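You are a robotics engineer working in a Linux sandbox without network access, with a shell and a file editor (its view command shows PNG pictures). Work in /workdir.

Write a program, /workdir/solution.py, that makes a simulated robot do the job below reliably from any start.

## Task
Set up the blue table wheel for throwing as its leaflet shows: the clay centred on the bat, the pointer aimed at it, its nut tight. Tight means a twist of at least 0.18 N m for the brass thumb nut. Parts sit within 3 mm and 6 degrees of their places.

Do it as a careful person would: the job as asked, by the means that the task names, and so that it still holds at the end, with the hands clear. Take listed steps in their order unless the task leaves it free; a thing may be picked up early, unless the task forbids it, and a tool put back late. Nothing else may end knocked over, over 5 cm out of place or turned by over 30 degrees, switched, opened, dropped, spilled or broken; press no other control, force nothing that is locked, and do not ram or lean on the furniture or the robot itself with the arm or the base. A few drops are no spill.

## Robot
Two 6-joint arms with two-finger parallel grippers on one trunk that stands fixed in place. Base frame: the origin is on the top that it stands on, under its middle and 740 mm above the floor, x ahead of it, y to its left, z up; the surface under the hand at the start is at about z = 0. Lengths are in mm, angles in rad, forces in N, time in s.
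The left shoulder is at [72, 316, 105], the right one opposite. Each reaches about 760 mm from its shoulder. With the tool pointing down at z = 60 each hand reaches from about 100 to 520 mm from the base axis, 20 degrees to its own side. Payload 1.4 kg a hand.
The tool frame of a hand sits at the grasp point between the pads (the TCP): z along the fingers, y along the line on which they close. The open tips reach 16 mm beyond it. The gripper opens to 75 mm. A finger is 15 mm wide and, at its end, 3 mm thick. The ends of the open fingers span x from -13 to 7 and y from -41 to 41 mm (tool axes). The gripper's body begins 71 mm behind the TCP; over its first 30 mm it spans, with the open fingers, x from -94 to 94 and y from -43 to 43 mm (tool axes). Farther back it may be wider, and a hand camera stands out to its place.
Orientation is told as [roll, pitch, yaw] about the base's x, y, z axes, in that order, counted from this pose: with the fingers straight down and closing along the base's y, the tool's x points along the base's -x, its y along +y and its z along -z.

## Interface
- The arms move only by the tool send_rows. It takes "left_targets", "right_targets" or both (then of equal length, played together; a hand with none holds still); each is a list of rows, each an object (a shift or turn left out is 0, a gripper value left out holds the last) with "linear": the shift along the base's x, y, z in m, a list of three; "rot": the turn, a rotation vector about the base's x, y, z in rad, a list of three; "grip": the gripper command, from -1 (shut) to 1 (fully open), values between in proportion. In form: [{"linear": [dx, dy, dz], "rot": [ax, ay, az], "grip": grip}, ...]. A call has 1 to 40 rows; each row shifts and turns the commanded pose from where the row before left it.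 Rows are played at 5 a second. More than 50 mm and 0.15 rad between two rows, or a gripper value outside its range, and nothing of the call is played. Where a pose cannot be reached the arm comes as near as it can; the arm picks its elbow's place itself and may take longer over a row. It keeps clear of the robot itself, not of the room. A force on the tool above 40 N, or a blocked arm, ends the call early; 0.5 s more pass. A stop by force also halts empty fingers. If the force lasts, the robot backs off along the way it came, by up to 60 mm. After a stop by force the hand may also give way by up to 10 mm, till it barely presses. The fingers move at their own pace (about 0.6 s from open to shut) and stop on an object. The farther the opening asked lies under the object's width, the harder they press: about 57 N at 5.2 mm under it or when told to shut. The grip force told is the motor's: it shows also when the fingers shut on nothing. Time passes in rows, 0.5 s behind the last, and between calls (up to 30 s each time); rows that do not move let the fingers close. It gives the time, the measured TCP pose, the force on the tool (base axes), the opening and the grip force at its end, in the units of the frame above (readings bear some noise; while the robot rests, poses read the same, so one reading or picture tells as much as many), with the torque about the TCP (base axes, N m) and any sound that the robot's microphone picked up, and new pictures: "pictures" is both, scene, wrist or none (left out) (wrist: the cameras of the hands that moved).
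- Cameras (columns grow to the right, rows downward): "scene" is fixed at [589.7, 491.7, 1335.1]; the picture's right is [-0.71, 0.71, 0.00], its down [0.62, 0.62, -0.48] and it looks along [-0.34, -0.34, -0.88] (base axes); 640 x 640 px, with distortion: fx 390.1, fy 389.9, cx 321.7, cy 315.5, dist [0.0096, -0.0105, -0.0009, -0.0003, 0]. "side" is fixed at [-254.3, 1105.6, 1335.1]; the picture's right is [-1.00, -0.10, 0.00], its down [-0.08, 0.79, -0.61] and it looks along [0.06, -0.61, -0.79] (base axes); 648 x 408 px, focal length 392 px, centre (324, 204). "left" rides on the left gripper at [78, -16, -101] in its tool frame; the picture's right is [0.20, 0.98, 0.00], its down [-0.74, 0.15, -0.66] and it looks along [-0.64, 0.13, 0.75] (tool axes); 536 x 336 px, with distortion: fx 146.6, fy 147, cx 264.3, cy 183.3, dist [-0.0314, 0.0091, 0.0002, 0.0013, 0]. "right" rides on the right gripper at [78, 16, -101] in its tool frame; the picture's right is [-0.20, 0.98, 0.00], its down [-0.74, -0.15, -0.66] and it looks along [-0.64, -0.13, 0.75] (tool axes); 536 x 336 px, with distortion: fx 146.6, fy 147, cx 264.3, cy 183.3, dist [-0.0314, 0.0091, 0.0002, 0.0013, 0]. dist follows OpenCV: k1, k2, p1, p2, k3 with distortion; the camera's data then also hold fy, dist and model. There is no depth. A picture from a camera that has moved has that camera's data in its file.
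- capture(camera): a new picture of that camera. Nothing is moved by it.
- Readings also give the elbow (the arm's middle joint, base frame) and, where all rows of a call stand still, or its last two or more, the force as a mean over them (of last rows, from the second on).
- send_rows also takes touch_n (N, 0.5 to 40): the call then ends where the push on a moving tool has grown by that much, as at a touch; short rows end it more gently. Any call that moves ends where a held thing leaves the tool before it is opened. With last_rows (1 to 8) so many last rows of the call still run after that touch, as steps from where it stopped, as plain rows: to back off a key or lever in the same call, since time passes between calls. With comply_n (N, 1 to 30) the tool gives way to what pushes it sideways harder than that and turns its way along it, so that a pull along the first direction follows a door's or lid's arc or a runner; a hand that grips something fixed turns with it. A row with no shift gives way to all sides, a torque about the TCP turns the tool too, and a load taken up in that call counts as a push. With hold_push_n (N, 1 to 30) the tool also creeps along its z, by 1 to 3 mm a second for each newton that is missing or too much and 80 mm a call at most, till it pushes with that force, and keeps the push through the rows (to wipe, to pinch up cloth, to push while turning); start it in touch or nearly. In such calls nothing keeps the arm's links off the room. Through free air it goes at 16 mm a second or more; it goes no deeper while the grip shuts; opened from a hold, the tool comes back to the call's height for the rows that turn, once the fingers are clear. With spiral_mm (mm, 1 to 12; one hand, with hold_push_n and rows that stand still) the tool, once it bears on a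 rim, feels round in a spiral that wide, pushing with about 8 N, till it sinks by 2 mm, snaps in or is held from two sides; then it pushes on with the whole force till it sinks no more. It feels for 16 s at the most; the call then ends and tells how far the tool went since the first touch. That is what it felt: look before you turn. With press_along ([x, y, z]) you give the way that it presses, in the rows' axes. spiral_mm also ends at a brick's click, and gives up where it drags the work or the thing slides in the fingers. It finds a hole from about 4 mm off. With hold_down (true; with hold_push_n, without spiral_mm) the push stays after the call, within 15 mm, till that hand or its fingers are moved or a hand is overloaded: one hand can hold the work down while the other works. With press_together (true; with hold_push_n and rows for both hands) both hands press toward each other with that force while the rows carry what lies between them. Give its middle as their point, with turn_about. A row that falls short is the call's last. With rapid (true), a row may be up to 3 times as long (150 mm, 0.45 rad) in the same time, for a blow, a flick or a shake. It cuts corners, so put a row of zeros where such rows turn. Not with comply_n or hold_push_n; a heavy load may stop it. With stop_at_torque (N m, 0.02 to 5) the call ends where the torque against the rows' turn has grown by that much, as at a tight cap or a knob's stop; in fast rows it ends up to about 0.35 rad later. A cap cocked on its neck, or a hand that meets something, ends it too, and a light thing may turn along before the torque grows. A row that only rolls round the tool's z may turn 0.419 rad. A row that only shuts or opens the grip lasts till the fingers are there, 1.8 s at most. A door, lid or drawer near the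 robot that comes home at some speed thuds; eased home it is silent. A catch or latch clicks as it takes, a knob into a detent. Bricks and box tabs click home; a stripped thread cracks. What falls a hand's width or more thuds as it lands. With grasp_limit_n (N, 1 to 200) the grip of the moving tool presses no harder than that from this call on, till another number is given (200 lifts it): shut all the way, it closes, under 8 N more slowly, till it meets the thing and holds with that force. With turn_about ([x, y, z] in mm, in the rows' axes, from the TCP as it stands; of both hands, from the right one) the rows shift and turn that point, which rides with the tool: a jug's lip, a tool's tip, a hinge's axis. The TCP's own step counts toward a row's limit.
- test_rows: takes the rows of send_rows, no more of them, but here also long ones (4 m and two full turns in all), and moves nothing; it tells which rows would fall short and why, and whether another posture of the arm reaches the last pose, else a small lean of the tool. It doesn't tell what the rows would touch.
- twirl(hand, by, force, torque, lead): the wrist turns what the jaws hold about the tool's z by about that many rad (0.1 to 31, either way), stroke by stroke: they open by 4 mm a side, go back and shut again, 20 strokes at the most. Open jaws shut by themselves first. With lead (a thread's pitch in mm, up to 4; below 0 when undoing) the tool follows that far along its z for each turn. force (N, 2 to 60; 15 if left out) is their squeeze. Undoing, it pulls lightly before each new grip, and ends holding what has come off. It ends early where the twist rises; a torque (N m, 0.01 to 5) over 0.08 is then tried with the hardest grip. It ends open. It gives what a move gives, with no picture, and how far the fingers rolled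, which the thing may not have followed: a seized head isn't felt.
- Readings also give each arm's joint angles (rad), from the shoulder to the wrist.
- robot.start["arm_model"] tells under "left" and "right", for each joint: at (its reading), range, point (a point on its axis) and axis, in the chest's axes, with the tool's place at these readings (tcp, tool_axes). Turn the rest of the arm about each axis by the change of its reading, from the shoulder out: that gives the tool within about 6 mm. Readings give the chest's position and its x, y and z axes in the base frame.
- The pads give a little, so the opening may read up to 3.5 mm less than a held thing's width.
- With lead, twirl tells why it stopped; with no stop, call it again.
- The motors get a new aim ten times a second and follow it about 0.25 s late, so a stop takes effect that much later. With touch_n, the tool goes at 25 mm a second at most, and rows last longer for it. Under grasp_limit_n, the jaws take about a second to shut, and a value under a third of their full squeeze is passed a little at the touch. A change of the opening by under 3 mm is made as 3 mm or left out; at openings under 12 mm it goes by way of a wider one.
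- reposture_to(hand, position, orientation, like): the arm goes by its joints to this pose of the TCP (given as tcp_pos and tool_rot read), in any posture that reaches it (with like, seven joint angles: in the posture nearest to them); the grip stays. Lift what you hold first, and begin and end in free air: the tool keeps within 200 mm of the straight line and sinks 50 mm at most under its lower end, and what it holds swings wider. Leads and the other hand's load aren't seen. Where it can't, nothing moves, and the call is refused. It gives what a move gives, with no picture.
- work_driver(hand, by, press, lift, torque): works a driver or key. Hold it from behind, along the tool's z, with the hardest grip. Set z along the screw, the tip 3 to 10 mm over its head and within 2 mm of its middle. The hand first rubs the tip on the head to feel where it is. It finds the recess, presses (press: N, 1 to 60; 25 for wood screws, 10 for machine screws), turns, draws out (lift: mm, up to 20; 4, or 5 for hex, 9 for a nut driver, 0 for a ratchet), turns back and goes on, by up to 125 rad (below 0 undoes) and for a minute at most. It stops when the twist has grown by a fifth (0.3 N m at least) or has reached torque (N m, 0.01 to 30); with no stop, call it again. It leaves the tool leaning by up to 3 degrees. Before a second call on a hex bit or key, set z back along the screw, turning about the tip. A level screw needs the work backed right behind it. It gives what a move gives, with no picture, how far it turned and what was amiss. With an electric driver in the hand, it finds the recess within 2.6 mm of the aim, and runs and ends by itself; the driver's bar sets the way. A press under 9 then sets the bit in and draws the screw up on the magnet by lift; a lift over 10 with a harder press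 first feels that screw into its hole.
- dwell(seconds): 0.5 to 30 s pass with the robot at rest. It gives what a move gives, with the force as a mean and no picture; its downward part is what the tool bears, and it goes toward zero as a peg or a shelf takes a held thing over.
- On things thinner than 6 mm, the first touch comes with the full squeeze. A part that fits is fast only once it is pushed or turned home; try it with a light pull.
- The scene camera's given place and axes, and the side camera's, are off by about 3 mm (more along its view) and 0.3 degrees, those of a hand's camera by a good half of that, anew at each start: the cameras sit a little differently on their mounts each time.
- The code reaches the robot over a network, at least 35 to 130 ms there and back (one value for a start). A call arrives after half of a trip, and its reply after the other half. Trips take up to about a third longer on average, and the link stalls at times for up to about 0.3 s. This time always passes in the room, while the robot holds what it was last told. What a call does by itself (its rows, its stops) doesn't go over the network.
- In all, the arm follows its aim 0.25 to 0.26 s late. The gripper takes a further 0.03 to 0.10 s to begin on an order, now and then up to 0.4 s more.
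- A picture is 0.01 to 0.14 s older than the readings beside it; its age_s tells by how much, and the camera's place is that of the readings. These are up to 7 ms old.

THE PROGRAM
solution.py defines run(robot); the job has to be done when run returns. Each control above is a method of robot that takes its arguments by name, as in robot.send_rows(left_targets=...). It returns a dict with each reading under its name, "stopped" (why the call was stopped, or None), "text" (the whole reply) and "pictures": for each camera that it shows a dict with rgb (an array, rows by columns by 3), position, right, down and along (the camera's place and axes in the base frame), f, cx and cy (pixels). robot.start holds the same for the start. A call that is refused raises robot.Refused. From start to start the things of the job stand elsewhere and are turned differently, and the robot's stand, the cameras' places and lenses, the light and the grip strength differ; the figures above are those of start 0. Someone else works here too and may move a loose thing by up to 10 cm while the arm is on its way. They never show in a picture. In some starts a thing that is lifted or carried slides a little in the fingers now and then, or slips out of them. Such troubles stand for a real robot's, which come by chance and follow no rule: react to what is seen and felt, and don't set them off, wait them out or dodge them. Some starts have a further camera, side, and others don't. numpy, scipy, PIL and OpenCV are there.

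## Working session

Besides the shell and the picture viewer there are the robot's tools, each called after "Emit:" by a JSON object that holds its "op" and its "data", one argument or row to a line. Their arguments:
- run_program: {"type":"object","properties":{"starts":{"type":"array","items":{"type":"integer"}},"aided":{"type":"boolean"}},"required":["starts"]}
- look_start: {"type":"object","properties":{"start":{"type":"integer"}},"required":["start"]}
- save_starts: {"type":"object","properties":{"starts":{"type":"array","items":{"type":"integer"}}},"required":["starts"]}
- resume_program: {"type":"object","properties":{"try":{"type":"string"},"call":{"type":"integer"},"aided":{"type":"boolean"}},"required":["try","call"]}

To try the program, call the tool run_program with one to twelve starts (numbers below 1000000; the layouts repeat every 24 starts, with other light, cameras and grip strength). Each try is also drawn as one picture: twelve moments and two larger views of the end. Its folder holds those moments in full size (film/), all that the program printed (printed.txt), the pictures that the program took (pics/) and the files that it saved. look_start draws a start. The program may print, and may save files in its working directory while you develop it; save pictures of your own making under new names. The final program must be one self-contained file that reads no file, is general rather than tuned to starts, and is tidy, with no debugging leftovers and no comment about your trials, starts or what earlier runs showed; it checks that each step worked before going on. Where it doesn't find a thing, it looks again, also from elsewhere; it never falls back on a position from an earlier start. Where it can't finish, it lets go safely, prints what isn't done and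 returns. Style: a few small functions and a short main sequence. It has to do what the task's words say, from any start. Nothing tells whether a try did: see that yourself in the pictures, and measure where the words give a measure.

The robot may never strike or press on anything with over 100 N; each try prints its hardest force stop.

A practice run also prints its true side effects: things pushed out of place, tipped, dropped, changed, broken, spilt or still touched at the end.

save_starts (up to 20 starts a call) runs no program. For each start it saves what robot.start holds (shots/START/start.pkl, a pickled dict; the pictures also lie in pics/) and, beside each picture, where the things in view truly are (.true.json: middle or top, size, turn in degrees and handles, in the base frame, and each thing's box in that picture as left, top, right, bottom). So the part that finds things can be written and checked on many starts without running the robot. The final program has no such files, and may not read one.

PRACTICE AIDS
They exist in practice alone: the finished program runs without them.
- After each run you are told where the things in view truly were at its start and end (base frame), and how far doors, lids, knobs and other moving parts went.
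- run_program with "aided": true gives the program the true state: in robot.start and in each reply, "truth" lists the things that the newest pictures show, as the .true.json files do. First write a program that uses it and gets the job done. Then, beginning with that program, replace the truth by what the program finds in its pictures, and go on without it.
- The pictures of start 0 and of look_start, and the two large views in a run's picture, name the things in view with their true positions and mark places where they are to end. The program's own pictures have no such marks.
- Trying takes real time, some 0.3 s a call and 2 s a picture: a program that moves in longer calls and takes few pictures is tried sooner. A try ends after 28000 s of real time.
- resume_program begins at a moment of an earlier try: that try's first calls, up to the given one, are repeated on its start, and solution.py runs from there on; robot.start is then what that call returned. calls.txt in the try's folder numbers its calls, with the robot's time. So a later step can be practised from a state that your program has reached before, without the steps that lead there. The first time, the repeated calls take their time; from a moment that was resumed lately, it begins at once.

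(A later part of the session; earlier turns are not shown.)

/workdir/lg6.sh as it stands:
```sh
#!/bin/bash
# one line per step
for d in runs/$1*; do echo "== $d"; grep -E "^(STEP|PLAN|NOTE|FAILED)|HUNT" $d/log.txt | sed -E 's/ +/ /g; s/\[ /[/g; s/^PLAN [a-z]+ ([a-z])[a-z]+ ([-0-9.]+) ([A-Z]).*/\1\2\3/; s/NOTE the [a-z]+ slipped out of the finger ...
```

Emit:
{"op": "run_program", "data": {
  "starts": [204,205,206,207,208,209,210,211,212,213,214,215]
}}

```text
start 204: the program ran to its end; ended at 1539 s after 717 calls; force stops 0; side effects: none; picture: runs/052_start204/film.png
truly, at the start (base frame, mm): splash pan half middle [388.0, 450.0, 20.0], turned 0.0 degrees; splash pan half middle [380.0, 599.0, 20.0], turned 0.0 degrees; aluminium head middle [274.0, -15.0, 10.0], turned -87.0 degrees; small red bat middle [492.0, 1.0, 33.0], turned -86.0 degrees; stiff clay ball middle [219.0, -159.0, 22.0], turned -86.0 degrees; bat pin middle [340.0, -153.0, 29.0], turned -106.0 degrees; bat pin middle [383.0, -165.0, 29.0], turned -106.0 degrees; gauge post middle [431.0, -179.0, 72.0], turned -106.0 degrees; gauge pointer middle [550.0, 421.0, 8.0], turned -84.0 degrees; brass thumb nut middle [660.0, -112.0, 7.0], turned -90.0 degrees; table wheel middle [380.0, 230.0, 56.0], turned -90.0 degrees; banded barrel middle [360.0, -360.0, 37.0], turned -90.0 degrees; blue bar die middle [416.0, -270.0, 5.0], turned -90.0 degrees; red strap die middle [338.0, -270.0, 5.0], turned -90.0 degrees; clay slug middle [475.0, -355.0, 24.0], turned -90.0 degrees; white piston middle [495.0, -270.0, 19.0], turned -90.0 degrees
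truly, at the end (base frame, mm): splash pan half middle [320.0, 229.0, 86.0], turned 89.0 degrees; splash pan half middle [441.0, 226.0, 86.0], turned -91.0 degrees; aluminium head middle [381.0, 228.0, 104.0], turned -91.0 degrees; small red bat middle [382.0, 229.0, 119.0], turned -91.0 degrees; stiff clay ball middle [382.0, 229.0, 145.0], turned -9.0 degrees; gauge post middle [408.0, 190.0, 76.0], turned -19.0 degrees; gauge pointer middle [563.0, 69.0, 8.0], turned 74.0 degrees; brass thumb nut middle [572.0, 258.0, 7.0], turned -169.0 degrees; banded barrel middle [360.0, -360.0, 37.0], turned -90.0 degrees; die ring middle [265.0, -360.0, 7.0], turned -90.0 degrees; clay slug middle [475.0, -355.0, 24.0], turned -90.0 degrees; red strap die middle [338.0, -270.0, 5.0], turned -90.0 degrees; table wheel middle [381.0, 228.0, 56.0], turned -91.0 degrees; yellow coil die middle [260.0, -270.0, 5.0], turned -90.0 degrees; blue bar die middle [416.0, -270.0, 5.0], turned -90.0 degrees; white piston middle [495.0, -270.0, 19.0], turned -90.0 degrees
Stopped: the fingers missed the nut. Not done: tightening the nut, aiming the pointer.

start 205: the program ran to its end; ended at 1674 s after 878 calls; force stops 1, the hardest at 41 N; side effects: none; picture: runs/052_start205/film.png
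truly, at the start (base frame, mm): splash pan half middle [384.0, 354.0, 20.0], turned 4.0 degrees; splash pan half middle [380.0, 499.0, 20.0], turned 0.0 degrees; aluminium head middle [263.0, -112.0, 10.0], turned -90.0 degrees; small red bat middle [498.0, -102.0, 33.0], turned -90.0 degrees; stiff clay ball middle [250.0, -258.0, 22.0], turned -80.0 degrees; bat pin middle [347.0, -280.0, 29.0], turned -66.0 degrees; bat pin middle [388.0, -262.0, 29.0], turned -66.0 degrees; gauge post middle [433.0, -241.0, 72.0], turned -66.0 degrees; gauge pointer middle [556.0, 266.0, 8.0], turned -99.0 degrees; brass thumb nut middle [636.0, -198.0, 7.0], turned -65.0 degrees; pin rack middle [392.0, -260.0, 15.0], turned -66.0 degrees; blue bar die middle [416.0, -370.0, 5.0], turned -90.0 degrees; red strap die middle [338.0, -370.0, 5.0], turned -90.0 degrees; white piston middle [495.0, -370.0, 19.0], turned -90.0 degrees; banded barrel middle [360.0, -460.0, 37.0], turned -90.0 degrees; table wheel middle [380.0, 130.0, 56.0], turned -90.0 degrees
truly, at the end (base frame, mm): splash pan half middle [319.0, 129.0, 86.0], turned 90.0 degrees; splash pan half middle [441.0, 131.0, 86.0], turned -89.0 degrees; aluminium head middle [380.0, 130.0, 104.0], turned -90.0 degrees; small red bat middle [380.0, 131.0, 119.0], turned -90.0 degrees; stiff clay ball middle [379.0, 131.0, 145.0], turned 15.0 degrees; bat pin middle [380.0, 73.0, 113.0], turned -76.0 degrees; gauge post middle [481.0, 29.0, 134.0], turned -46.0 degrees; gauge pointer middle [449.0, 62.0, 183.0], turned -45.0 degrees; brass thumb nut middle [480.0, 30.0, 198.0], turned -45.0 degrees; banded barrel middle [360.0, -460.0, 37.0], turned -90.0 degrees; red strap die middle [338.0, -370.0, 5.0], turned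 -90.0 degrees; die ring middle [265.0, -460.0, 7.0], turned -90.0 degrees; yellow coil die middle [260.0, -370.0, 5.0], turned -90.0 degrees; blue bar die middle [416.0, -370.0, 5.0], turned -90.0 degrees; clay slug middle [475.0, -455.0, 24.0], turned -90.0 degrees; pin rack middle [394.0, -258.0, 15.0], turned -65.0 degrees

start 206: the program ran to its end; ended at 1359 s after 733 calls; force stops 0; side effects: none; picture: runs/052_start206/film.png
truly, at the start (base frame, mm): splash pan half middle [364.0, 445.0, 20.0], turned 2.0 degrees; splash pan half middle [385.0, 599.0, 20.0], turned 4.0 degrees; aluminium head middle [271.0, -5.0, 10.0], turned -98.0 degrees; small red bat middle [498.0, -2.0, 33.0], turned -90.0 degrees; stiff clay ball middle [209.0, -157.0, 22.0], turned -73.0 degrees; bat pin middle [356.0, -168.0, 29.0], turned -89.0 degrees; bat pin middle [401.0, -168.0, 29.0], turned -89.0 degrees; gauge post middle [451.0, -167.0, 72.0], turned -89.0 degrees; gauge pointer middle [568.0, 514.0, 8.0], turned -115.0 degrees; brass thumb nut middle [629.0, -79.0, 7.0], turned -58.0 degrees; banded barrel middle [360.0, -360.0, 37.0], turned -90.0 degrees; blue bar die middle [416.0, -270.0, 5.0], turned -90.0 degrees; red strap die middle [338.0, -270.0, 5.0], turned -90.0 degrees; clay slug middle [475.0, -355.0, 24.0], turned -90.0 degrees; white piston middle [495.0, -270.0, 19.0], turned -90.0 degrees; pin rack middle [406.0, -168.0, 15.0], turned -89.0 degrees
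truly, at the end (base frame, mm): splash pan half middle [318.0, 230.0, 86.0], turned 90.0 degrees; splash pan half middle [441.0, 230.0, 86.0], turned -91.0 degrees; aluminium head middle [381.0, 230.0, 104.0], turned -90.0 degrees; small red bat middle [380.0, 230.0, 119.0], turned -90.0 degrees; stiff clay ball middle [379.0, 230.0, 145.0], turned 25.0 degrees; bat pin middle [380.0, 172.0, 113.0], turned -92.0 degrees; gauge post middle [482.0, 129.0, 134.0], turned -44.0 degrees; gauge pointer middle [450.0, 160.0, 183.0], turned -45.0 degrees; brass thumb nut middle [481.0, 129.0, 198.0], turned -131.0 degrees; banded barrel middle [360.0, -360.0, 37.0], turned -90.0 degrees; die ring middle [265.0, -360.0, 7.0], turned -90.0 degrees; clay slug middle [475.0, -355.0, 24.0], turned -90.0 degrees; red strap die middle [338.0, -270.0, 5.0], turned -90.0 degrees; yellow coil die middle [260.0, -270.0, 5.0], turned -90.0 degrees; table wheel middle [380.0, 230.0, 56.0], turned -90.0 degrees; blue bar die middle [416.0, -270.0, 5.0], turned -90.0 degrees

start 207: the program ran to its end; ended at 1496 s after 802 calls; force stops 0; side effects: none; picture: runs/052_start207/film.png
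truly, at the start (base frame, mm): splash pan half middle [311.0, 638.0, 20.0], turned 2.0 degrees; splash pan half middle [338.0, 794.0, 20.0], turned -3.0 degrees; aluminium head middle [298.0, 190.0, 10.0], turned -92.0 degrees; small red bat middle [482.0, 199.0, 33.0], turned -99.0 degrees; stiff clay ball middle [269.0, 36.0, 22.0], turned -124.0 degrees; bat pin middle [361.0, 66.0, 29.0], turned -95.0 degrees; bat pin middle [406.0, 62.0, 29.0], turned -95.0 degrees; gauge post middle [456.0, 58.0, 72.0], turned -95.0 degrees; gauge pointer middle [546.0, 676.0, 8.0], turned -94.0 degrees; brass thumb nut middle [425.0, -6.0, 7.0], turned -86.0 degrees; table wheel middle [380.0, 430.0, 56.0], turned -90.0 degrees; banded barrel middle [360.0, -160.0, 37.0], turned -90.0 degrees; bat rest middle [482.0, 199.0, 14.0], turned -99.0 degrees; clay slug middle [475.0, -155.0, 24.0], turned -90.0 degrees; green yoke middle [430.0, -475.0, 6.0], turned 0.0 degrees; die ring middle [265.0, -160.0, 7.0], turned -90.0 degrees
truly, at the end (base frame, mm): splash pan half middle [318.0, 430.0, 86.0], turned 90.0 degrees; splash pan half middle [441.0, 430.0, 86.0], turned -91.0 degrees; aluminium head middle [380.0, 430.0, 104.0], turned 90.0 degrees; small red bat middle [381.0, 430.0, 119.0], turned -90.0 degrees; stiff clay ball middle [380.0, 430.0, 145.0], turned -124.0 degrees; bat pin middle [380.0, 372.0, 113.0], turned -91.0 degrees; gauge post middle [482.0, 328.0, 134.0], turned -43.0 degrees; gauge pointer middle [450.0, 360.0, 183.0], turned -46.0 degrees; brass thumb nut middle [481.0, 329.0, 198.0], turned -116.0 degrees; table wheel middle [380.0, 430.0, 56.0], turned -90.0 degrees; green yoke middle [430.0, -475.0, 6.0], turned 0.0 degrees; screw block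 middle [430.0, -555.0, 18.0], turned -90.0 degrees; catch board middle [300.0, -585.0, 15.0], turned -90.0 degrees; banded barrel middle [360.0, -160.0, 37.0], turned -90.0 degrees; die ring middle [265.0, -160.0, 7.0], turned -90.0 degrees; bat rest middle [482.0, 199.0, 14.0], turned -99.0 degrees

start 208: the program ran to its end; ended at 1270 s after 714 calls; force stops 0; side effects: none; picture: runs/052_start208/film.png
truly, at the start (base frame, mm): splash pan half middle [293.0, 341.0, 20.0], turned 4.0 degrees; splash pan half middle [379.0, 493.0, 20.0], turned 0.0 degrees; aluminium head middle [317.0, -95.0, 10.0], turned -88.0 degrees; small red bat middle [494.0, -111.0, 33.0], turned -94.0 degrees; stiff clay ball middle [196.0, -193.0, 22.0], turned -92.0 degrees; bat pin middle [355.0, -286.0, 29.0], turned -88.0 degrees; bat pin middle [400.0, -284.0, 29.0], turned -88.0 degrees; gauge post middle [450.0, -283.0, 72.0], turned -88.0 degrees; gauge pointer middle [555.0, 246.0, 8.0], turned -93.0 degrees; brass thumb nut middle [635.0, -212.0, 7.0], turned -91.0 degrees; pin rack middle [405.0, -284.0, 15.0], turned -88.0 degrees; blue bar die middle [416.0, -370.0, 5.0], turned -90.0 degrees; red strap die middle [338.0, -370.0, 5.0], turned -90.0 degrees; white piston middle [495.0, -370.0, 19.0], turned -90.0 degrees; banded barrel middle [360.0, -460.0, 37.0], turned -90.0 degrees; table wheel middle [380.0, 130.0, 56.0], turned -90.0 degrees
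truly, at the end (base frame, mm): splash pan half middle [319.0, 129.0, 86.0], turned 90.0 degrees; splash pan half middle [440.0, 131.0, 86.0], turned -90.0 degrees; aluminium head middle [380.0, 130.0, 104.0], turned -89.0 degrees; small red bat middle [378.0, 130.0, 119.0], turned -89.0 degrees; stiff clay ball middle [378.0, 131.0, 145.0], turned -85.0 degrees; bat pin middle [380.0, 72.0, 113.0], turned -75.0 degrees; gauge post middle [482.0, 29.0, 134.0], turned -45.0 degrees; gauge pointer middle [451.0, 60.0, 183.0], turned -46.0 degrees; brass thumb nut middle [482.0, 29.0, 198.0], turned -72.0 degrees; banded barrel middle [360.0, -460.0, 37.0], turned -90.0 degrees; red strap die middle [338.0, -370.0, 5.0], turned -90.0 degrees; die ring middle [265.0, -460.0, 7.0], turned -90.0 degrees; yellow coil die middle [260.0, -370.0, 5.0], turned -90.0 degrees; blue bar die middle [416.0, -370.0, 5.0], turned -90.0 degrees; clay slug middle [475.0, -455.0, 24.0], turned -90.0 degrees; pin rack middle [405.0, -284.0, 15.0], turned -88.0 degrees

start 209: the program ran to its end; ended at 1058 s after 606 calls; force stops 0; side effects: none; picture: runs/052_start209/film.png
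truly, at the start (base frame, mm): splash pan half middle [374.0, 356.0, 20.0], turned 2.0 degrees; splash pan half middle [380.0, 499.0, 20.0], turned 0.0 degrees; aluminium head middle [314.0, -98.0, 10.0], turned -98.0 degrees; small red bat middle [498.0, -102.0, 33.0], turned -90.0 degrees; stiff clay ball middle [296.0, -267.0, 22.0], turned -81.0 degrees; bat pin middle [375.0, -252.0, 29.0], turned -93.0 degrees; bat pin middle [420.0, -255.0, 29.0], turned -93.0 degrees; gauge post middle [469.0, -258.0, 72.0], turned -93.0 degrees; gauge pointer middle [561.0, 326.0, 8.0], turned -97.0 degrees; brass thumb nut middle [535.0, -214.0, 7.0], turned -120.0 degrees; pin rack middle [424.0, -255.0, 15.0], turned -93.0 degrees; blue bar die middle [416.0, -370.0, 5.0], turned -90.0 degrees; red strap die middle [338.0, -370.0, 5.0], turned -90.0 degrees; white piston middle [495.0, -370.0, 19.0], turned -90.0 degrees; table wheel middle [380.0, 130.0, 56.0], turned -90.0 degrees; banded barrel middle [360.0, -460.0, 37.0], turned -90.0 degrees
truly, at the end (base frame, mm): splash pan half middle [319.0, 129.0, 86.0], turned 91.0 degrees; splash pan half middle [441.0, 130.0, 86.0], turned -89.0 degrees; aluminium head middle [380.0, 130.0, 104.0], turned -90.0 degrees; small red bat middle [379.0, 130.0, 119.0], turned -90.0 degrees; stiff clay ball middle [379.0, 132.0, 145.0], turned -84.0 degrees; bat pin middle [379.0, 72.0, 113.0], turned -78.0 degrees; gauge post middle [482.0, 28.0, 134.0], turned -42.0 degrees; gauge pointer middle [451.0, 60.0, 183.0], turned -45.0 degrees; brass thumb nut middle [482.0, 28.0, 198.0], turned -80.0 degrees; banded barrel middle [360.0, -460.0, 37.0], turned -90.0 degrees; red strap die middle [338.0, -370.0, 5.0], turned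 -90.0 degrees; die ring middle [265.0, -460.0, 7.0], turned -90.0 degrees; yellow coil die middle [260.0, -370.0, 5.0], turned -90.0 degrees; blue bar die middle [416.0, -370.0, 5.0], turned -90.0 degrees; clay slug middle [475.0, -455.0, 24.0], turned -90.0 degrees; white piston middle [495.0, -370.0, 19.0], turned -90.0 degrees

start 210: the program ran to its end; ended at 1867 s after 925 calls; force stops 0; side effects: none; picture: runs/052_start210/film.png
truly, at the start (base frame, mm): splash pan half middle [321.0, 343.0, 20.0], turned -2.0 degrees; splash pan half middle [357.0, 495.0, 20.0], turned -3.0 degrees; aluminium head middle [313.0, -101.0, 10.0], turned -98.0 degrees; small red bat middle [498.0, -102.0, 33.0], turned -90.0 degrees; stiff clay ball middle [152.0, -203.0, 22.0], turned -108.0 degrees; bat pin middle [363.0, -268.0, 29.0], turned -96.0 degrees; bat pin middle [407.0, -272.0, 29.0], turned -96.0 degrees; gauge post middle [457.0, -277.0, 72.0], turned -96.0 degrees; gauge pointer middle [552.0, 283.0, 8.0], turned -103.0 degrees; brass thumb nut middle [650.0, -221.0, 7.0], turned -111.0 degrees; pin rack middle [412.0, -273.0, 15.0], turned -96.0 degrees; blue bar die middle [416.0, -370.0, 5.0], turned -90.0 degrees; red strap die middle [338.0, -370.0, 5.0], turned -90.0 degrees; white piston middle [495.0, -370.0, 19.0], turned -90.0 degrees; table wheel middle [380.0, 130.0, 56.0], turned -90.0 degrees; banded barrel middle [360.0, -460.0, 37.0], turned -90.0 degrees
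truly, at the end (base frame, mm): splash pan half middle [319.0, 129.0, 86.0], turned 90.0 degrees; splash pan half middle [442.0, 130.0, 86.0], turned -90.0 degrees; aluminium head middle [380.0, 130.0, 104.0], turned -91.0 degrees; small red bat middle [381.0, 131.0, 119.0], turned -91.0 degrees; stiff clay ball middle [381.0, 130.0, 145.0], turned -122.0 degrees; bat pin middle [380.0, 72.0, 113.0], turned -62.0 degrees; gauge post middle [482.0, 28.0, 134.0], turned -49.0 degrees; gauge pointer middle [451.0, 60.0, 183.0], turned -46.0 degrees; brass thumb nut middle [482.0, 28.0, 198.0], turned -9.0 degrees; banded barrel middle [360.0, -460.0, 37.0], turned -90.0 degrees; red strap die middle [338.0, -370.0, 5.0], turned -90.0 degrees; die ring middle [265.0, -460.0, 7.0], turned -90.0 degrees; yellow coil die middle [260.0, -370.0, 5.0], turned -90.0 degrees; blue bar die middle [416.0, -370.0, 5.0], turned -90.0 degrees; clay slug middle [475.0, -455.0, 24.0], turned -90.0 degrees; pin rack middle [412.0, -272.0, 15.0], turned -96.0 degrees

start 211: the program ran to its end; ended at 1431 s after 667 calls; force stops 1, the hardest at 40 N; side effects: none; picture: runs/052_start211/film.png
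truly, at the start (base frame, mm): splash pan half middle [390.0, 349.0, 20.0], turned 1.0 degrees; splash pan half middle [385.0, 495.0, 20.0], turned 0.0 degrees; aluminium head middle [303.0, -110.0, 10.0], turned -80.0 degrees; small red bat middle [498.0, -102.0, 33.0], turned -90.0 degrees; stiff clay ball middle [174.0, -243.0, 22.0], turned -99.0 degrees; bat pin middle [368.0, -266.0, 29.0], turned -107.0 degrees; bat pin middle [411.0, -279.0, 29.0], turned -107.0 degrees; gauge post middle [459.0, -293.0, 72.0], turned -107.0 degrees; gauge pointer middle [546.0, 410.0, 8.0], turned -86.0 degrees; brass thumb nut middle [635.0, -146.0, 7.0], turned -80.0 degrees; pin rack middle [416.0, -280.0, 15.0], turned -107.0 degrees; blue bar die middle [416.0, -370.0, 5.0], turned -90.0 degrees; red strap die middle [338.0, -370.0, 5.0], turned -90.0 degrees; white piston middle [495.0, -370.0, 19.0], turned -90.0 degrees; table wheel middle [380.0, 130.0, 56.0], turned -90.0 degrees; banded barrel middle [360.0, -460.0, 37.0], turned -90.0 degrees
truly, at the end (base frame, mm): splash pan half middle [319.0, 129.0, 86.0], turned 90.0 degrees; splash pan half middle [441.0, 129.0, 86.0], turned -90.0 degrees; aluminium head middle [380.0, 130.0, 104.0], turned -91.0 degrees; small red bat middle [380.0, 129.0, 119.0], turned -91.0 degrees; stiff clay ball middle [380.0, 129.0, 145.0], turned 21.0 degrees; bat pin middle [379.0, 72.0, 113.0], turned -75.0 degrees; gauge post middle [482.0, 28.0, 134.0], turned -44.0 degrees; gauge pointer middle [450.0, 59.0, 183.0], turned -45.0 degrees; brass thumb nut middle [482.0, 29.0, 198.0], turned -112.0 degrees; banded barrel middle [360.0, -460.0, 37.0], turned -90.0 degrees; red strap die middle [338.0, -370.0, 5.0],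 turned -90.0 degrees; die ring middle [265.0, -460.0, 7.0], turned -90.0 degrees; yellow coil die middle [260.0, -370.0, 5.0], turned -90.0 degrees; blue bar die middle [416.0, -370.0, 5.0], turned -90.0 degrees; clay slug middle [475.0, -455.0, 24.0], turned -90.0 degrees; pin rack middle [416.0, -280.0, 15.0], turned -107.0 degrees

start 212: the program ran to its end; ended at 1160 s after 674 calls; force stops 0; side effects: none; picture: runs/052_start212/film.png
truly, at the start (base frame, mm): splash pan half middle [344.0, 340.0, 20.0], turned -1.0 degrees; splash pan half middle [341.0, 493.0, 20.0], turned -2.0 degrees; aluminium head middle [307.0, -99.0, 10.0], turned -78.0 degrees; small red bat middle [498.0, -102.0, 33.0], turned -90.0 degrees; stiff clay ball middle [248.0, -247.0, 22.0], turned -76.0 degrees; bat pin middle [360.0, -263.0, 29.0], turned -88.0 degrees; bat pin middle [405.0, -262.0, 29.0], turned -88.0 degrees; gauge post middle [455.0, -260.0, 72.0], turned -88.0 degrees; gauge pointer middle [551.0, 281.0, 8.0], turned -99.0 degrees; brass thumb nut middle [517.0, -264.0, 7.0], turned -66.0 degrees; pin rack middle [410.0, -262.0, 15.0], turned -88.0 degrees; blue bar die middle [416.0, -370.0, 5.0], turned -90.0 degrees; red strap die middle [338.0, -370.0, 5.0], turned -90.0 degrees; white piston middle [495.0, -370.0, 19.0], turned -90.0 degrees; table wheel middle [380.0, 130.0, 56.0], turned -90.0 degrees; banded barrel middle [360.0, -460.0, 37.0], turned -90.0 degrees
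truly, at the end (base frame, mm): splash pan half middle [319.0, 129.0, 86.0], turned 90.0 degrees; splash pan half middle [441.0, 131.0, 86.0], turned -90.0 degrees; aluminium head middle [380.0, 130.0, 104.0], turned -90.0 degrees; small red bat middle [379.0, 130.0, 119.0], turned -90.0 degrees; stiff clay ball middle [378.0, 130.0, 145.0], turned -78.0 degrees; bat pin middle [380.0, 73.0, 113.0], turned -61.0 degrees; gauge post middle [482.0, 29.0, 134.0], turned -46.0 degrees; gauge pointer middle [450.0, 60.0, 183.0], turned -45.0 degrees; brass thumb nut middle [482.0, 29.0, 198.0], turned -132.0 degrees; banded barrel middle [360.0, -460.0, 37.0], turned -90.0 degrees; red strap die middle [338.0, -370.0, 5.0], turned -90.0 degrees; die ring middle [265.0, -460.0, 7.0], turned -90.0 degrees; yellow coil die middle [260.0, -370.0, 5.0], turned -90.0 degrees; blue bar die middle [416.0, -370.0, 5.0], turned -90.0 degrees; clay slug middle [475.0, -455.0, 24.0], turned -90.0 degrees; white piston middle [495.0, -370.0, 19.0], turned -90.0 degrees

start 213: the program ran to its end; ended at 1113 s after 606 calls; force stops 0; side effects: none; picture: runs/052_start213/film.png
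truly, at the start (base frame, mm): splash pan half middle [334.0, 350.0, 20.0], turned 6.0 degrees; splash pan half middle [380.0, 499.0, 20.0], turned 0.0 degrees; aluminium head middle [299.0, -113.0, 10.0], turned -87.0 degrees; small red bat middle [498.0, -102.0, 33.0], turned -90.0 degrees; stiff clay ball middle [246.0, -285.0, 22.0], turned -117.0 degrees; bat pin middle [359.0, -266.0, 29.0], turned -90.0 degrees; bat pin middle [404.0, -266.0, 29.0], turned -90.0 degrees; gauge post middle [454.0, -266.0, 72.0], turned -90.0 degrees; gauge pointer middle [531.0, 359.0, 8.0], turned -73.0 degrees; brass thumb nut middle [553.0, -280.0, 7.0], turned -60.0 degrees; pin rack middle [409.0, -266.0, 15.0], turned -90.0 degrees; blue bar die middle [416.0, -370.0, 5.0], turned -90.0 degrees; red strap die middle [338.0, -370.0, 5.0], turned -90.0 degrees; white piston middle [495.0, -370.0, 19.0], turned -90.0 degrees; banded barrel middle [360.0, -460.0, 37.0], turned -90.0 degrees; table wheel middle [380.0, 130.0, 56.0], turned -90.0 degrees
truly, at the end (base frame, mm): splash pan half middle [319.0, 129.0, 86.0], turned 91.0 degrees; splash pan half middle [441.0, 130.0, 86.0], turned -90.0 degrees; aluminium head middle [380.0, 130.0, 104.0], turned -90.0 degrees; small red bat middle [380.0, 130.0, 119.0], turned -90.0 degrees; stiff clay ball middle [380.0, 132.0, 145.0], turned -117.0 degrees; bat pin middle [380.0, 72.0, 113.0], turned -76.0 degrees; gauge post middle [481.0, 29.0, 134.0], turned -45.0 degrees; gauge pointer middle [449.0, 62.0, 182.0], turned -46.0 degrees; brass thumb nut middle [480.0, 30.0, 198.0], turned -27.0 degrees; banded barrel middle [360.0, -460.0, 37.0], turned -90.0 degrees; red strap die middle [338.0, -370.0, 5.0], turned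 -90.0 degrees; die ring middle [265.0, -460.0, 7.0], turned -90.0 degrees; yellow coil die middle [260.0, -370.0, 5.0], turned -90.0 degrees; blue bar die middle [416.0, -370.0, 5.0], turned -90.0 degrees; clay slug middle [475.0, -455.0, 24.0], turned -90.0 degrees; pin rack middle [409.0, -266.0, 15.0], turned -90.0 degrees

start 214: the program ran to its end; ended at 997 s after 566 calls; force stops 0; side effects: none; picture: runs/052_start214/film.png
truly, at the start (base frame, mm): splash pan half middle [369.0, 340.0, 20.0], turned 3.0 degrees; splash pan half middle [382.0, 503.0, 20.0], turned 0.0 degrees; aluminium head middle [219.0, -108.0, 10.0], turned -78.0 degrees; small red bat middle [492.0, -116.0, 33.0], turned -92.0 degrees; stiff clay ball middle [239.0, -264.0, 22.0], turned -95.0 degrees; bat pin middle [348.0, -247.0, 29.0], turned -100.0 degrees; bat pin middle [392.0, -255.0, 29.0], turned -100.0 degrees; gauge post middle [442.0, -264.0, 72.0], turned -100.0 degrees; gauge pointer middle [535.0, 356.0, 8.0], turned -99.0 degrees; brass thumb nut middle [563.0, -265.0, 7.0], turned -93.0 degrees; pin rack middle [397.0, -256.0, 15.0], turned -100.0 degrees; blue bar die middle [416.0, -370.0, 5.0], turned -90.0 degrees; red strap die middle [338.0, -370.0, 5.0], turned -90.0 degrees; white piston middle [495.0, -370.0, 19.0], turned -90.0 degrees; table wheel middle [380.0, 130.0, 56.0], turned -90.0 degrees; banded barrel middle [360.0, -460.0, 37.0], turned -90.0 degrees
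truly, at the end (base frame, mm): splash pan half middle [318.0, 129.0, 86.0], turned 90.0 degrees; splash pan half middle [440.0, 131.0, 86.0], turned -90.0 degrees; aluminium head middle [380.0, 130.0, 104.0], turned -90.0 degrees; small red bat middle [380.0, 131.0, 119.0], turned -90.0 degrees; stiff clay ball middle [380.0, 132.0, 145.0], turned -123.0 degrees; bat pin middle [380.0, 73.0, 113.0], turned -76.0 degrees; gauge post middle [482.0, 28.0, 134.0], turned -47.0 degrees; gauge pointer middle [451.0, 60.0, 183.0], turned -45.0 degrees; brass thumb nut middle [482.0, 29.0, 198.0], turned -116.0 degrees; banded barrel middle [360.0, -460.0, 37.0], turned -90.0 degrees; red strap die middle [338.0, -370.0, 5.0], turned -90.0 degrees; die ring middle [265.0, -460.0, 7.0], turned -90.0 degrees; yellow coil die middle [260.0, -370.0, 5.0], turned -90.0 degrees; blue bar die middle [416.0, -370.0, 5.0], turned -90.0 degrees; clay slug middle [475.0, -455.0, 24.0], turned -90.0 degrees; pin rack middle [397.0, -256.0, 15.0], turned -100.0 degrees

start 215: the program ran to its end; ended at 1374 s after 715 calls; force stops 0; side effects: none; picture: runs/052_start215/film.png
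truly, at the start (base frame, mm): splash pan half middle [383.0, 352.0, 20.0], turned -2.0 degrees; splash pan half middle [369.0, 505.0, 20.0], turned 1.0 degrees; aluminium head middle [320.0, -93.0, 10.0], turned -84.0 degrees; small red bat middle [498.0, -102.0, 33.0], turned -90.0 degrees; stiff clay ball middle [132.0, -174.0, 22.0], turned -70.0 degrees; bat pin middle [337.0, -265.0, 29.0], turned -94.0 degrees; bat pin middle [382.0, -268.0, 29.0], turned -94.0 degrees; gauge post middle [431.0, -272.0, 72.0], turned -94.0 degrees; gauge pointer middle [556.0, 395.0, 8.0], turned -91.0 degrees; brass thumb nut middle [498.0, -221.0, 7.0], turned -95.0 degrees; pin rack middle [387.0, -268.0, 15.0], turned -94.0 degrees; blue bar die middle [416.0, -370.0, 5.0], turned -90.0 degrees; red strap die middle [338.0, -370.0, 5.0], turned -90.0 degrees; white piston middle [495.0, -370.0, 19.0], turned -90.0 degrees; banded barrel middle [360.0, -460.0, 37.0], turned -90.0 degrees; table wheel middle [380.0, 130.0, 56.0], turned -90.0 degrees
truly, at the end (base frame, mm): splash pan half middle [319.0, 129.0, 86.0], turned 90.0 degrees; splash pan half middle [441.0, 131.0, 86.0], turned -90.0 degrees; aluminium head middle [380.0, 130.0, 104.0], turned -90.0 degrees; small red bat middle [380.0, 130.0, 119.0], turned -90.0 degrees; stiff clay ball middle [379.0, 130.0, 145.0], turned -23.0 degrees; bat pin middle [380.0, 72.0, 113.0], turned -78.0 degrees; gauge post middle [481.0, 29.0, 134.0], turned -45.0 degrees; gauge pointer middle [450.0, 61.0, 183.0], turned -45.0 degrees; brass thumb nut middle [481.0, 30.0, 198.0], turned -67.0 degrees; banded barrel middle [360.0, -460.0, 37.0], turned -90.0 degrees; red strap die middle [338.0, -370.0, 5.0], turned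 -90.0 degrees; die ring middle [265.0, -460.0, 7.0], turned -90.0 degrees; yellow coil die middle [260.0, -370.0, 5.0], turned -90.0 degrees; blue bar die middle [416.0, -370.0, 5.0], turned -90.0 degrees; clay slug middle [475.0, -455.0, 24.0], turned -90.0 degrees; pin rack middle [387.0, -269.0, 15.0], turned -95.0 degrees
```

```bash
cd /workdir && for d in runs/052*; do echo "$d $(grep -E '^(NOTE|FAILED)' $d/log.txt | cut -c6-70 | tr '\n' ';')"; done
```

```text
runs/052_start204 off its seat [-0.26  9.36 -4.35 -1.13 -0.75 -0.13] -4.4;the nut is not where it was;the nut cannot be reached so;the nut cannot be reached so;the nut cannot be reached so;the nut is not where it was;the nut cannot be reached so;the nut is not where it was;D the fingers missed the nut;
runs/052_start205 the head slipped out of the fingers;the ball slipped out of the fingers;the post does not go into its place;
runs/052_start206 the pointer has turned too far in the fingers;
runs/052_start207 the pan does not go into its place;the pointer slipped out of the fingers;
runs/052_start208 the pan slipped out of the fingers;off its seat [-1.17  0.59 -0.14 -0.32 -0.42  0.09] -0.1;
runs/052_start209 
runs/052_start210 the pan slipped out of the fingers;the pointer slipped out of the fingers;the nut slipped out of the fingers;the nut is not where it was;the nut has turned too far in the fingers;the nut slipped out of the fingers;
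runs/052_start211 the ball is not where it was;the pointer slipped out of the fingers;the pointer slipped out of the fingers;the pointer has turned too far in the fingers;
runs/052_start212 the pan is not where it was;off its seat [ 0.3   1.28 -0.29 -0.34 -0.47  0.22] -0.3;
runs/052_start213 the pointer slipped out of the fingers;
runs/052_start214 
runs/052_start215 no clear way for the left arm;the ball cannot be reached so;off its seat [-1.88  1.38 -0.72 -0.02 -1.03  0.01] -0.7;
```

```bash
cd /workdir; ./lg6.sh 052_start204 | tail -6; awk '/^STEP post/,/^STEP nut/' runs/052_start204/log.txt | grep -vE "^\s+(try|route|ERR|cand)" | grep -E "STEP|PLAN|NOTE|SEAT|FREE|left|watch" | cut -c1-200
```

```text
bat l0.7F
clay l0.96F
post r0.8F
pointer l0.56F
nut r0.48T l0.83F !off its seat [-0.26 9.36 -4.35 -1.13 -0.75 -0.13] -4.4 l0.88F !nut is not where it was H3:0 H3:0 H3:0.81 H5:0.84 l-0.05T !nut cannot be reached so H3:0.83 H5:0.88 l-0.26T !nut cannot be reached so H3:0.89 H5:0.88 l-0.3T !nut cannot be reached so H3:0.83 H5:0.87 l-0.25T !nut is not where it was H3:0.85 H5:0.87 l-0.47T !nut cannot be reached so H3:0.84 H5:0.88 l-0.36T !nut is not where it was H3:0.87 H5:0.88 l-0.03T l0.88F
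tightening the nut FAILED the fingers missed the nut 
STEP post
PLAN post right 0.8 False [ -5.    0.   70.7   0.  130.    0. ]
   watch left 1.96 [416.5 241.1 241.   64.3 111.3 -33.5]
   left [14.08 11.39 34.55]
   left [ 0.37 -0.65  6.6 ]
   left [ 0.49 -0.88  6.97]
   left after spiral [7.3  4.84 6.34]
   left [ 27.29 -39.9   -3.24]
   left [-5.17  1.33  2.76]
   left [-3.74 -0.28  2.27]
   SEAT [-3.74 -0.28  2.27  0.79 -0.77  0.68]
   FREE [-1.55  2.22  0.2  -4.82 -2.06  4.23]
STEP pointer
PLAN pointer left 0.56 False [   4.9   -0.    19.9 -173.9    0.    46.6]
   watch right 2.2 [408.9  19.1 257.2 -49.3  85.3  45.1]
   left [-7.57 -3.62 -7.89]
   left [-3.25  1.83 -7.9 ]
   SEAT [-3.25  1.83 -7.9  -4.83  4.33 -0.31]
   FREE [ 1.6  -0.23  0.23  0.64  1.22  6.39]
STEP nut
```

View /workdir/runs/052_start204/film.png

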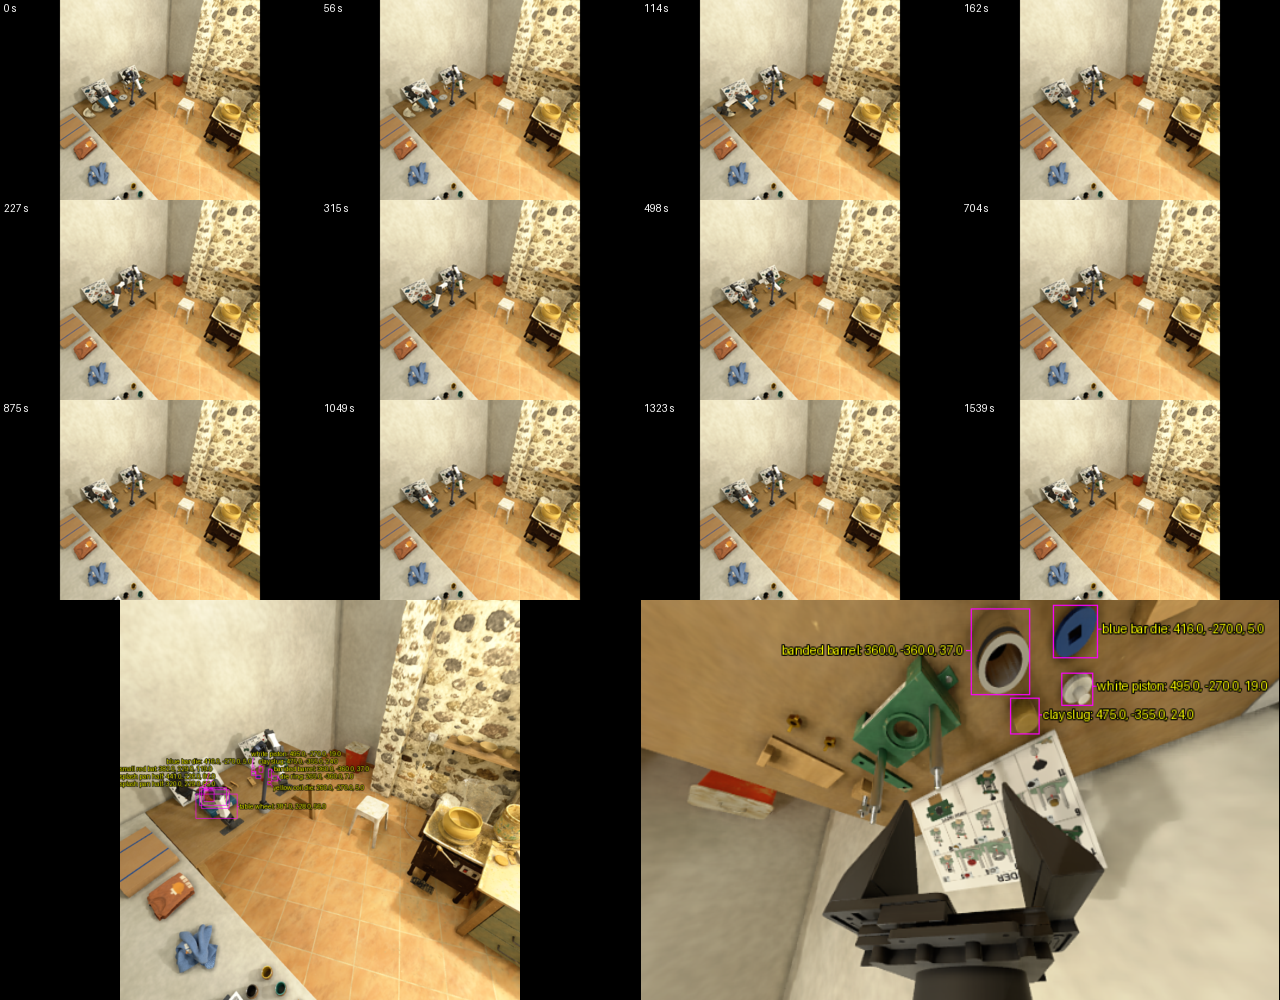

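```bash
cd /workdir && awk '/^STEP post/,/^STEP pointer/' runs/052_start204/log.txt | grep -vE "^\s+(try|route|ERR|cand)" | sed -E 's/ +/ /g; s/ M \[[^]]*\]//; s/ (whee|pan|head|bat|ball|pin|rack|rest|poin|nut):[0-9.]+/ /g; s/ +/ /g' | grep -vE "^[0-9]+ t[0-9.]+ . n1 \{'touch_n': 1[05]" | cut -c1-170 | tail -62
```

```text
 look283 l [-0. 0. 0. -0. -0. -0.] WHEE:0.88 POST:0.58 
 left [ 0.49 -0.88 6.97]
284 t473.1 r n3 {'hold_push_n': 8, 'spiral_mm': 3, 'press_along': [0, 0, -1]} at [480.8 120.1 146.2] want [0. 0. 0.] lag [ 0.8 -2.5 -5. ] F [-1.1 0.3 7.8] w 10.9 57.9 ['t
 look285 r [-0.1 1.5 3.1 0.4 -0.3 0.2] POST*:0.70 WHEE:0.97 
 look286 l [-0. -0. 0.1 -0. -0. -0. ] WHEE:0.71 POST:0.39 
 left after spiral [7.3 4.84 6.34]
287 t477.9 r n9 at [478.9 118. 155.1] want [ 0.4 -0.1 35.8] lag [ -1.9 -3.3 -28.9] F [17.7 18.5 -9.1] w 11.3 57.8 
 look288 r [-0.9 -0. -4.2 -0.4 0.5 0.1] POST*:0.80([ 10.7 -1.5 -15.2]48.1) WHEE:0.87!7 
 look289 l [-0. 0.1 -0. -0. -0. 0. ] WHEE:0.69 POST:0.48([1.1 0. 2.4]2.2) 
 look290 r [-0.2 -0.3 -0. -0. 0. -0. ] POST*:0.42([-2.3 -0. 2.7]2.0) WHEE:0.89 
 look291 l [-0. 0.1 0. -0. -0. -0. ] WHEE:0.77 POST:0.48 
292 t485.0 r n9 {'touch_n': 15} at [471.2 103.5 154.3] want [-15.6 1.5 38.2] lag [ 6.2 -15.9 -35.2] F [ 6.6 11.1 -11.5] w 16.8 58.4 
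293 t486.7 r n6 {'touch_n': 15} at [468.5 107.3 155.9] want [-5.3 11.4 23.7] lag [ 2.4 -7.8 -22. ] F [ 7. 2.3 -13. ] w 16.4 58.1 
294 t488.3 r n5 {'touch_n': 15} at [467.5 109.5 157.9] want [-2.8 7.6 19.1] lag [ 1.8 -5.6 -17.2] F [ 5.4 -9.2 -13.8] w 16.0 58.1 
295 t489.6 r n4 {'touch_n': 15} at [467.3 111.5 159.9] want [-2.2 6.4 17.9] lag [ 2. -4.4 -15.9] F [ 1. -19. -17.3] w 16.0 58.0 
296 t490.8 r n3 {'touch_n': 15} at [469.8 115.5 163.1] want [-1.7 4.3 13.9] lag [ 4.2 -0.4 -10.7] F [ 9.8 -13.7 -21.8] w 16.0 58.5 
 look297 r [ 8.4 -4.2 -10.3 -1.1 1. -1.5] POST*:0.28 WHEE:0.81!11 !5 
 look298 l [-0. 0. 0. -0. -0. -0.] WHEE:0.49 POST:0.28 
299 t494.7 r n7 {'touch_n': 15} at [483.3 109.1 144.4] want [-15. 8. 28.4] lag [ 20.9 -10. -37.3] F [ 4. 1. -2.] w 15.6 58.0 stopped in row 5 (right hand): the arm was bl
 look300 r [-3.3 3.3 5.5 0.8 -0.2 0.9] POST*:0.28 WHEE:0.61!16 
 look301 l [-0.1 0.5 -0.1 0. 0. 0.1] WHEE:0.43 POST:0.49([ 11.8 -26.1 -22.8]7.8) 
302 t498.4 r n22 {'touch_n': np.int64(5)} at [480.3 111.8 149.1] want [-39.3 18.7 0.1] lag [ 39.8 -18.9 -1.1] F [ 0.2 -0.2 -0.1] w 15.6 58.5 stopped in row 4 (right hand)
 look303 r [-0.4 0.8 3.1 0.4 -0.3 0.3] POST*:0.31 WHEE:0.84!6 
 look304 l [-0.2 0.2 -0.1 -0. 0.1 0. ] WHEE:0.69 POST:0.42([-0.4 1. 0.9]0.8) 
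 left [ 27.29 -39.9 -3.24]
305 t504.0 r n12 at [479.2 112.3 193.6] want [ 0.2 -0.1 45.2] lag [-0.2 0. -3.1] F [ 0. 0.5 -1.2] w 15.6 57.7 
 look306 r [-1.7 1.6 0.8 -0.1 -0.3 0.4] POST*:0.35([ 0.4 -0.7 -0.7]0.5) WHEE:0.77!6 !5
 look307 l [-0.1 0.1 0. 0. 0. 0. ] WHEE:0.60 POST:0.32 
 look308 r [-0.1 0.3 0.1 -0. -0.1 0. ] POST*:0.35 WHEE:0.77 
 look309 l [-0.1 0.1 0. -0. -0. 0. ] WHEE:0.61 POST:0.33 
310 t511.3 r n9 {'touch_n': 15} at [438.3 130.5 196. ] want [-39.5 15. 0.4] lag [-0.4 0.8 1.2] F [ 1.7 0.9 -0.2] w 15.6 58.3 
 look311 r [-0.9 0.4 0.9 0.1 0.1 0.2] POST*:0.46!7([-5.2 9. 8.3]4.4) WHEE:0.73 
 look312 l [-0. 0.1 0. 0. -0. 0. ] WHEE:0.60 POST:0.27 
313 t514.9 r n3 {'touch_n': 15} at [444.3 129.3 188.1] want [ 9.2 -1.7 -11.5] lag [-2.7 0.3 3.3] F [-2.5 -1.8 -0.7] w 15.6 58.5 
 look315 r [-1.7 0.8 1.1 0.2 -0. 0.5] POST*:0.28 WHEE:0.75!5 
 look316 l [-0. 0.1 0. 0. -0. -0. ] WHEE:0.67 POST:0.29 
317 t522.6 r n20 {'touch_n': np.int64(7)} at [444.6 129.7 152.7] want [ 1.5 -1. -39.7] lag [-2.2 0.9 6. ] F [-1.6 1.5 2.6] w 15.6 58.0 
 look318 r [-0.8 1. 0.8 0.1 -0.1 0.1] POST*:0.22 WHEE:0.85!8 
 look319 l [-0. 0.1 0. 0. 0. -0. ] WHEE:0.74 POST:0.24 
 left [-5.17 1.33 2.76]
320 t527.6 r n10 at [447.2 128.5 182.3] want [ 0.6 0.1 39.2] lag [ 3.1 -2. -10. ] F [ 0.1 0.9 -1.8] w 15.6 57.6 
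 look321 r [-0.8 0.5 -1. -0. -0. 0.1] POST*:0.41([ 2. -1.8 1. ]1.2) WHEE:0.75 
 look322 l [-0. 0. 0. 0. -0. -0.] WHEE:0.51 POST:0.29 
 look323 r [-0.1 0.1 -0. 0. -0. 0. ] POST*:0.46([-0.6 0.2 0.5]1.2) WHEE:0.79 
 look324 l [-0. 0.1 0. 0. -0. -0. ] WHEE:0.33 POST:0.30 
325 t533.8 r n3 {'touch_n': 15} at [448.6 128.3 192.7] want [ 1.5 -0.9 11. ] lag [0.5 0.2 0.5] F [ 0.1 0.3 -1.2] w 15.6 57.8 
 look326 r [ 1. -0.5 -0.2 -0. -0.1 -0.2] POST*:0.27 WHEE:0.73 
 look327 l [-0. 0. 0. -0. -0. 0.] WHEE:0.53 POST:0.36([ 1. -1.2 -2. ]0.2) 
328 t537.4 r n2 {'touch_n': 15} at [447. 129.5 189.2] want [-3.3 2.4 -5.6] lag [ 0.6 -0.6 2.4] F [-1.5 -0.9 -1. ] w 15.6 58.6 
 look331 r [ 0.6 -0.2 1.2 0.2 0. -0. ] POST*:0.24 WHEE:0.77!6 
 look332 l [-0. 0. 0. -0. -0. 0.] WHEE:0.57 POST:0.27 
333 t546.2 r n20 {'touch_n': np.int64(7)} at [443.5 131.1 153.8] want [ -1.2 0.4 -39.3] lag [-2.5 1. 5.5] F [-3.4 -0.9 0.5] w 15.6 58.0 
 look334 r [-1.4 1.1 0.8 0.1 -0.2 0.2] POST*:0.31 WHEE:0.83!5 !5 
 look335 l [-0. 0. 0. 0. -0. -0.] WHEE:0.83 POST:0.27 
 left [-3.74 -0.28 2.27]
 SEAT [-3.74 -0.28 2.27 0.79 -0.77 0.68]
336 t549.6 r n1 at [442.4 132.1 153.4] want [0. 0. 0.] lag [ 0.2 -0.1 -1.5] F [-0.9 -1.5 -0.3] w 49.5 0.1 
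337 t551.3 r n6 at [447.9 82.1 165.2] want [ 0.8 -49.4 15.9] lag [ 2.9 0.6 -4.1] F [ 2.1 1.7 -0.5] w 49.5 0.0 
 look338 r [-0.7 0.3 -0.5 0.1 -0.1 0.3] POST:0.47!5([-2.2 0.7 0. ]5.9) WHEE:0.85!7 
 look339 l [-0. -0. 0. 0. -0. -0.] WHEE:0.44 POST:0.36!7([0.7 1.5 0.2]4.1) 
 FREE [-1.55 2.22 0.2 -4.82 -2.06 4.23]
STEP pointer
```

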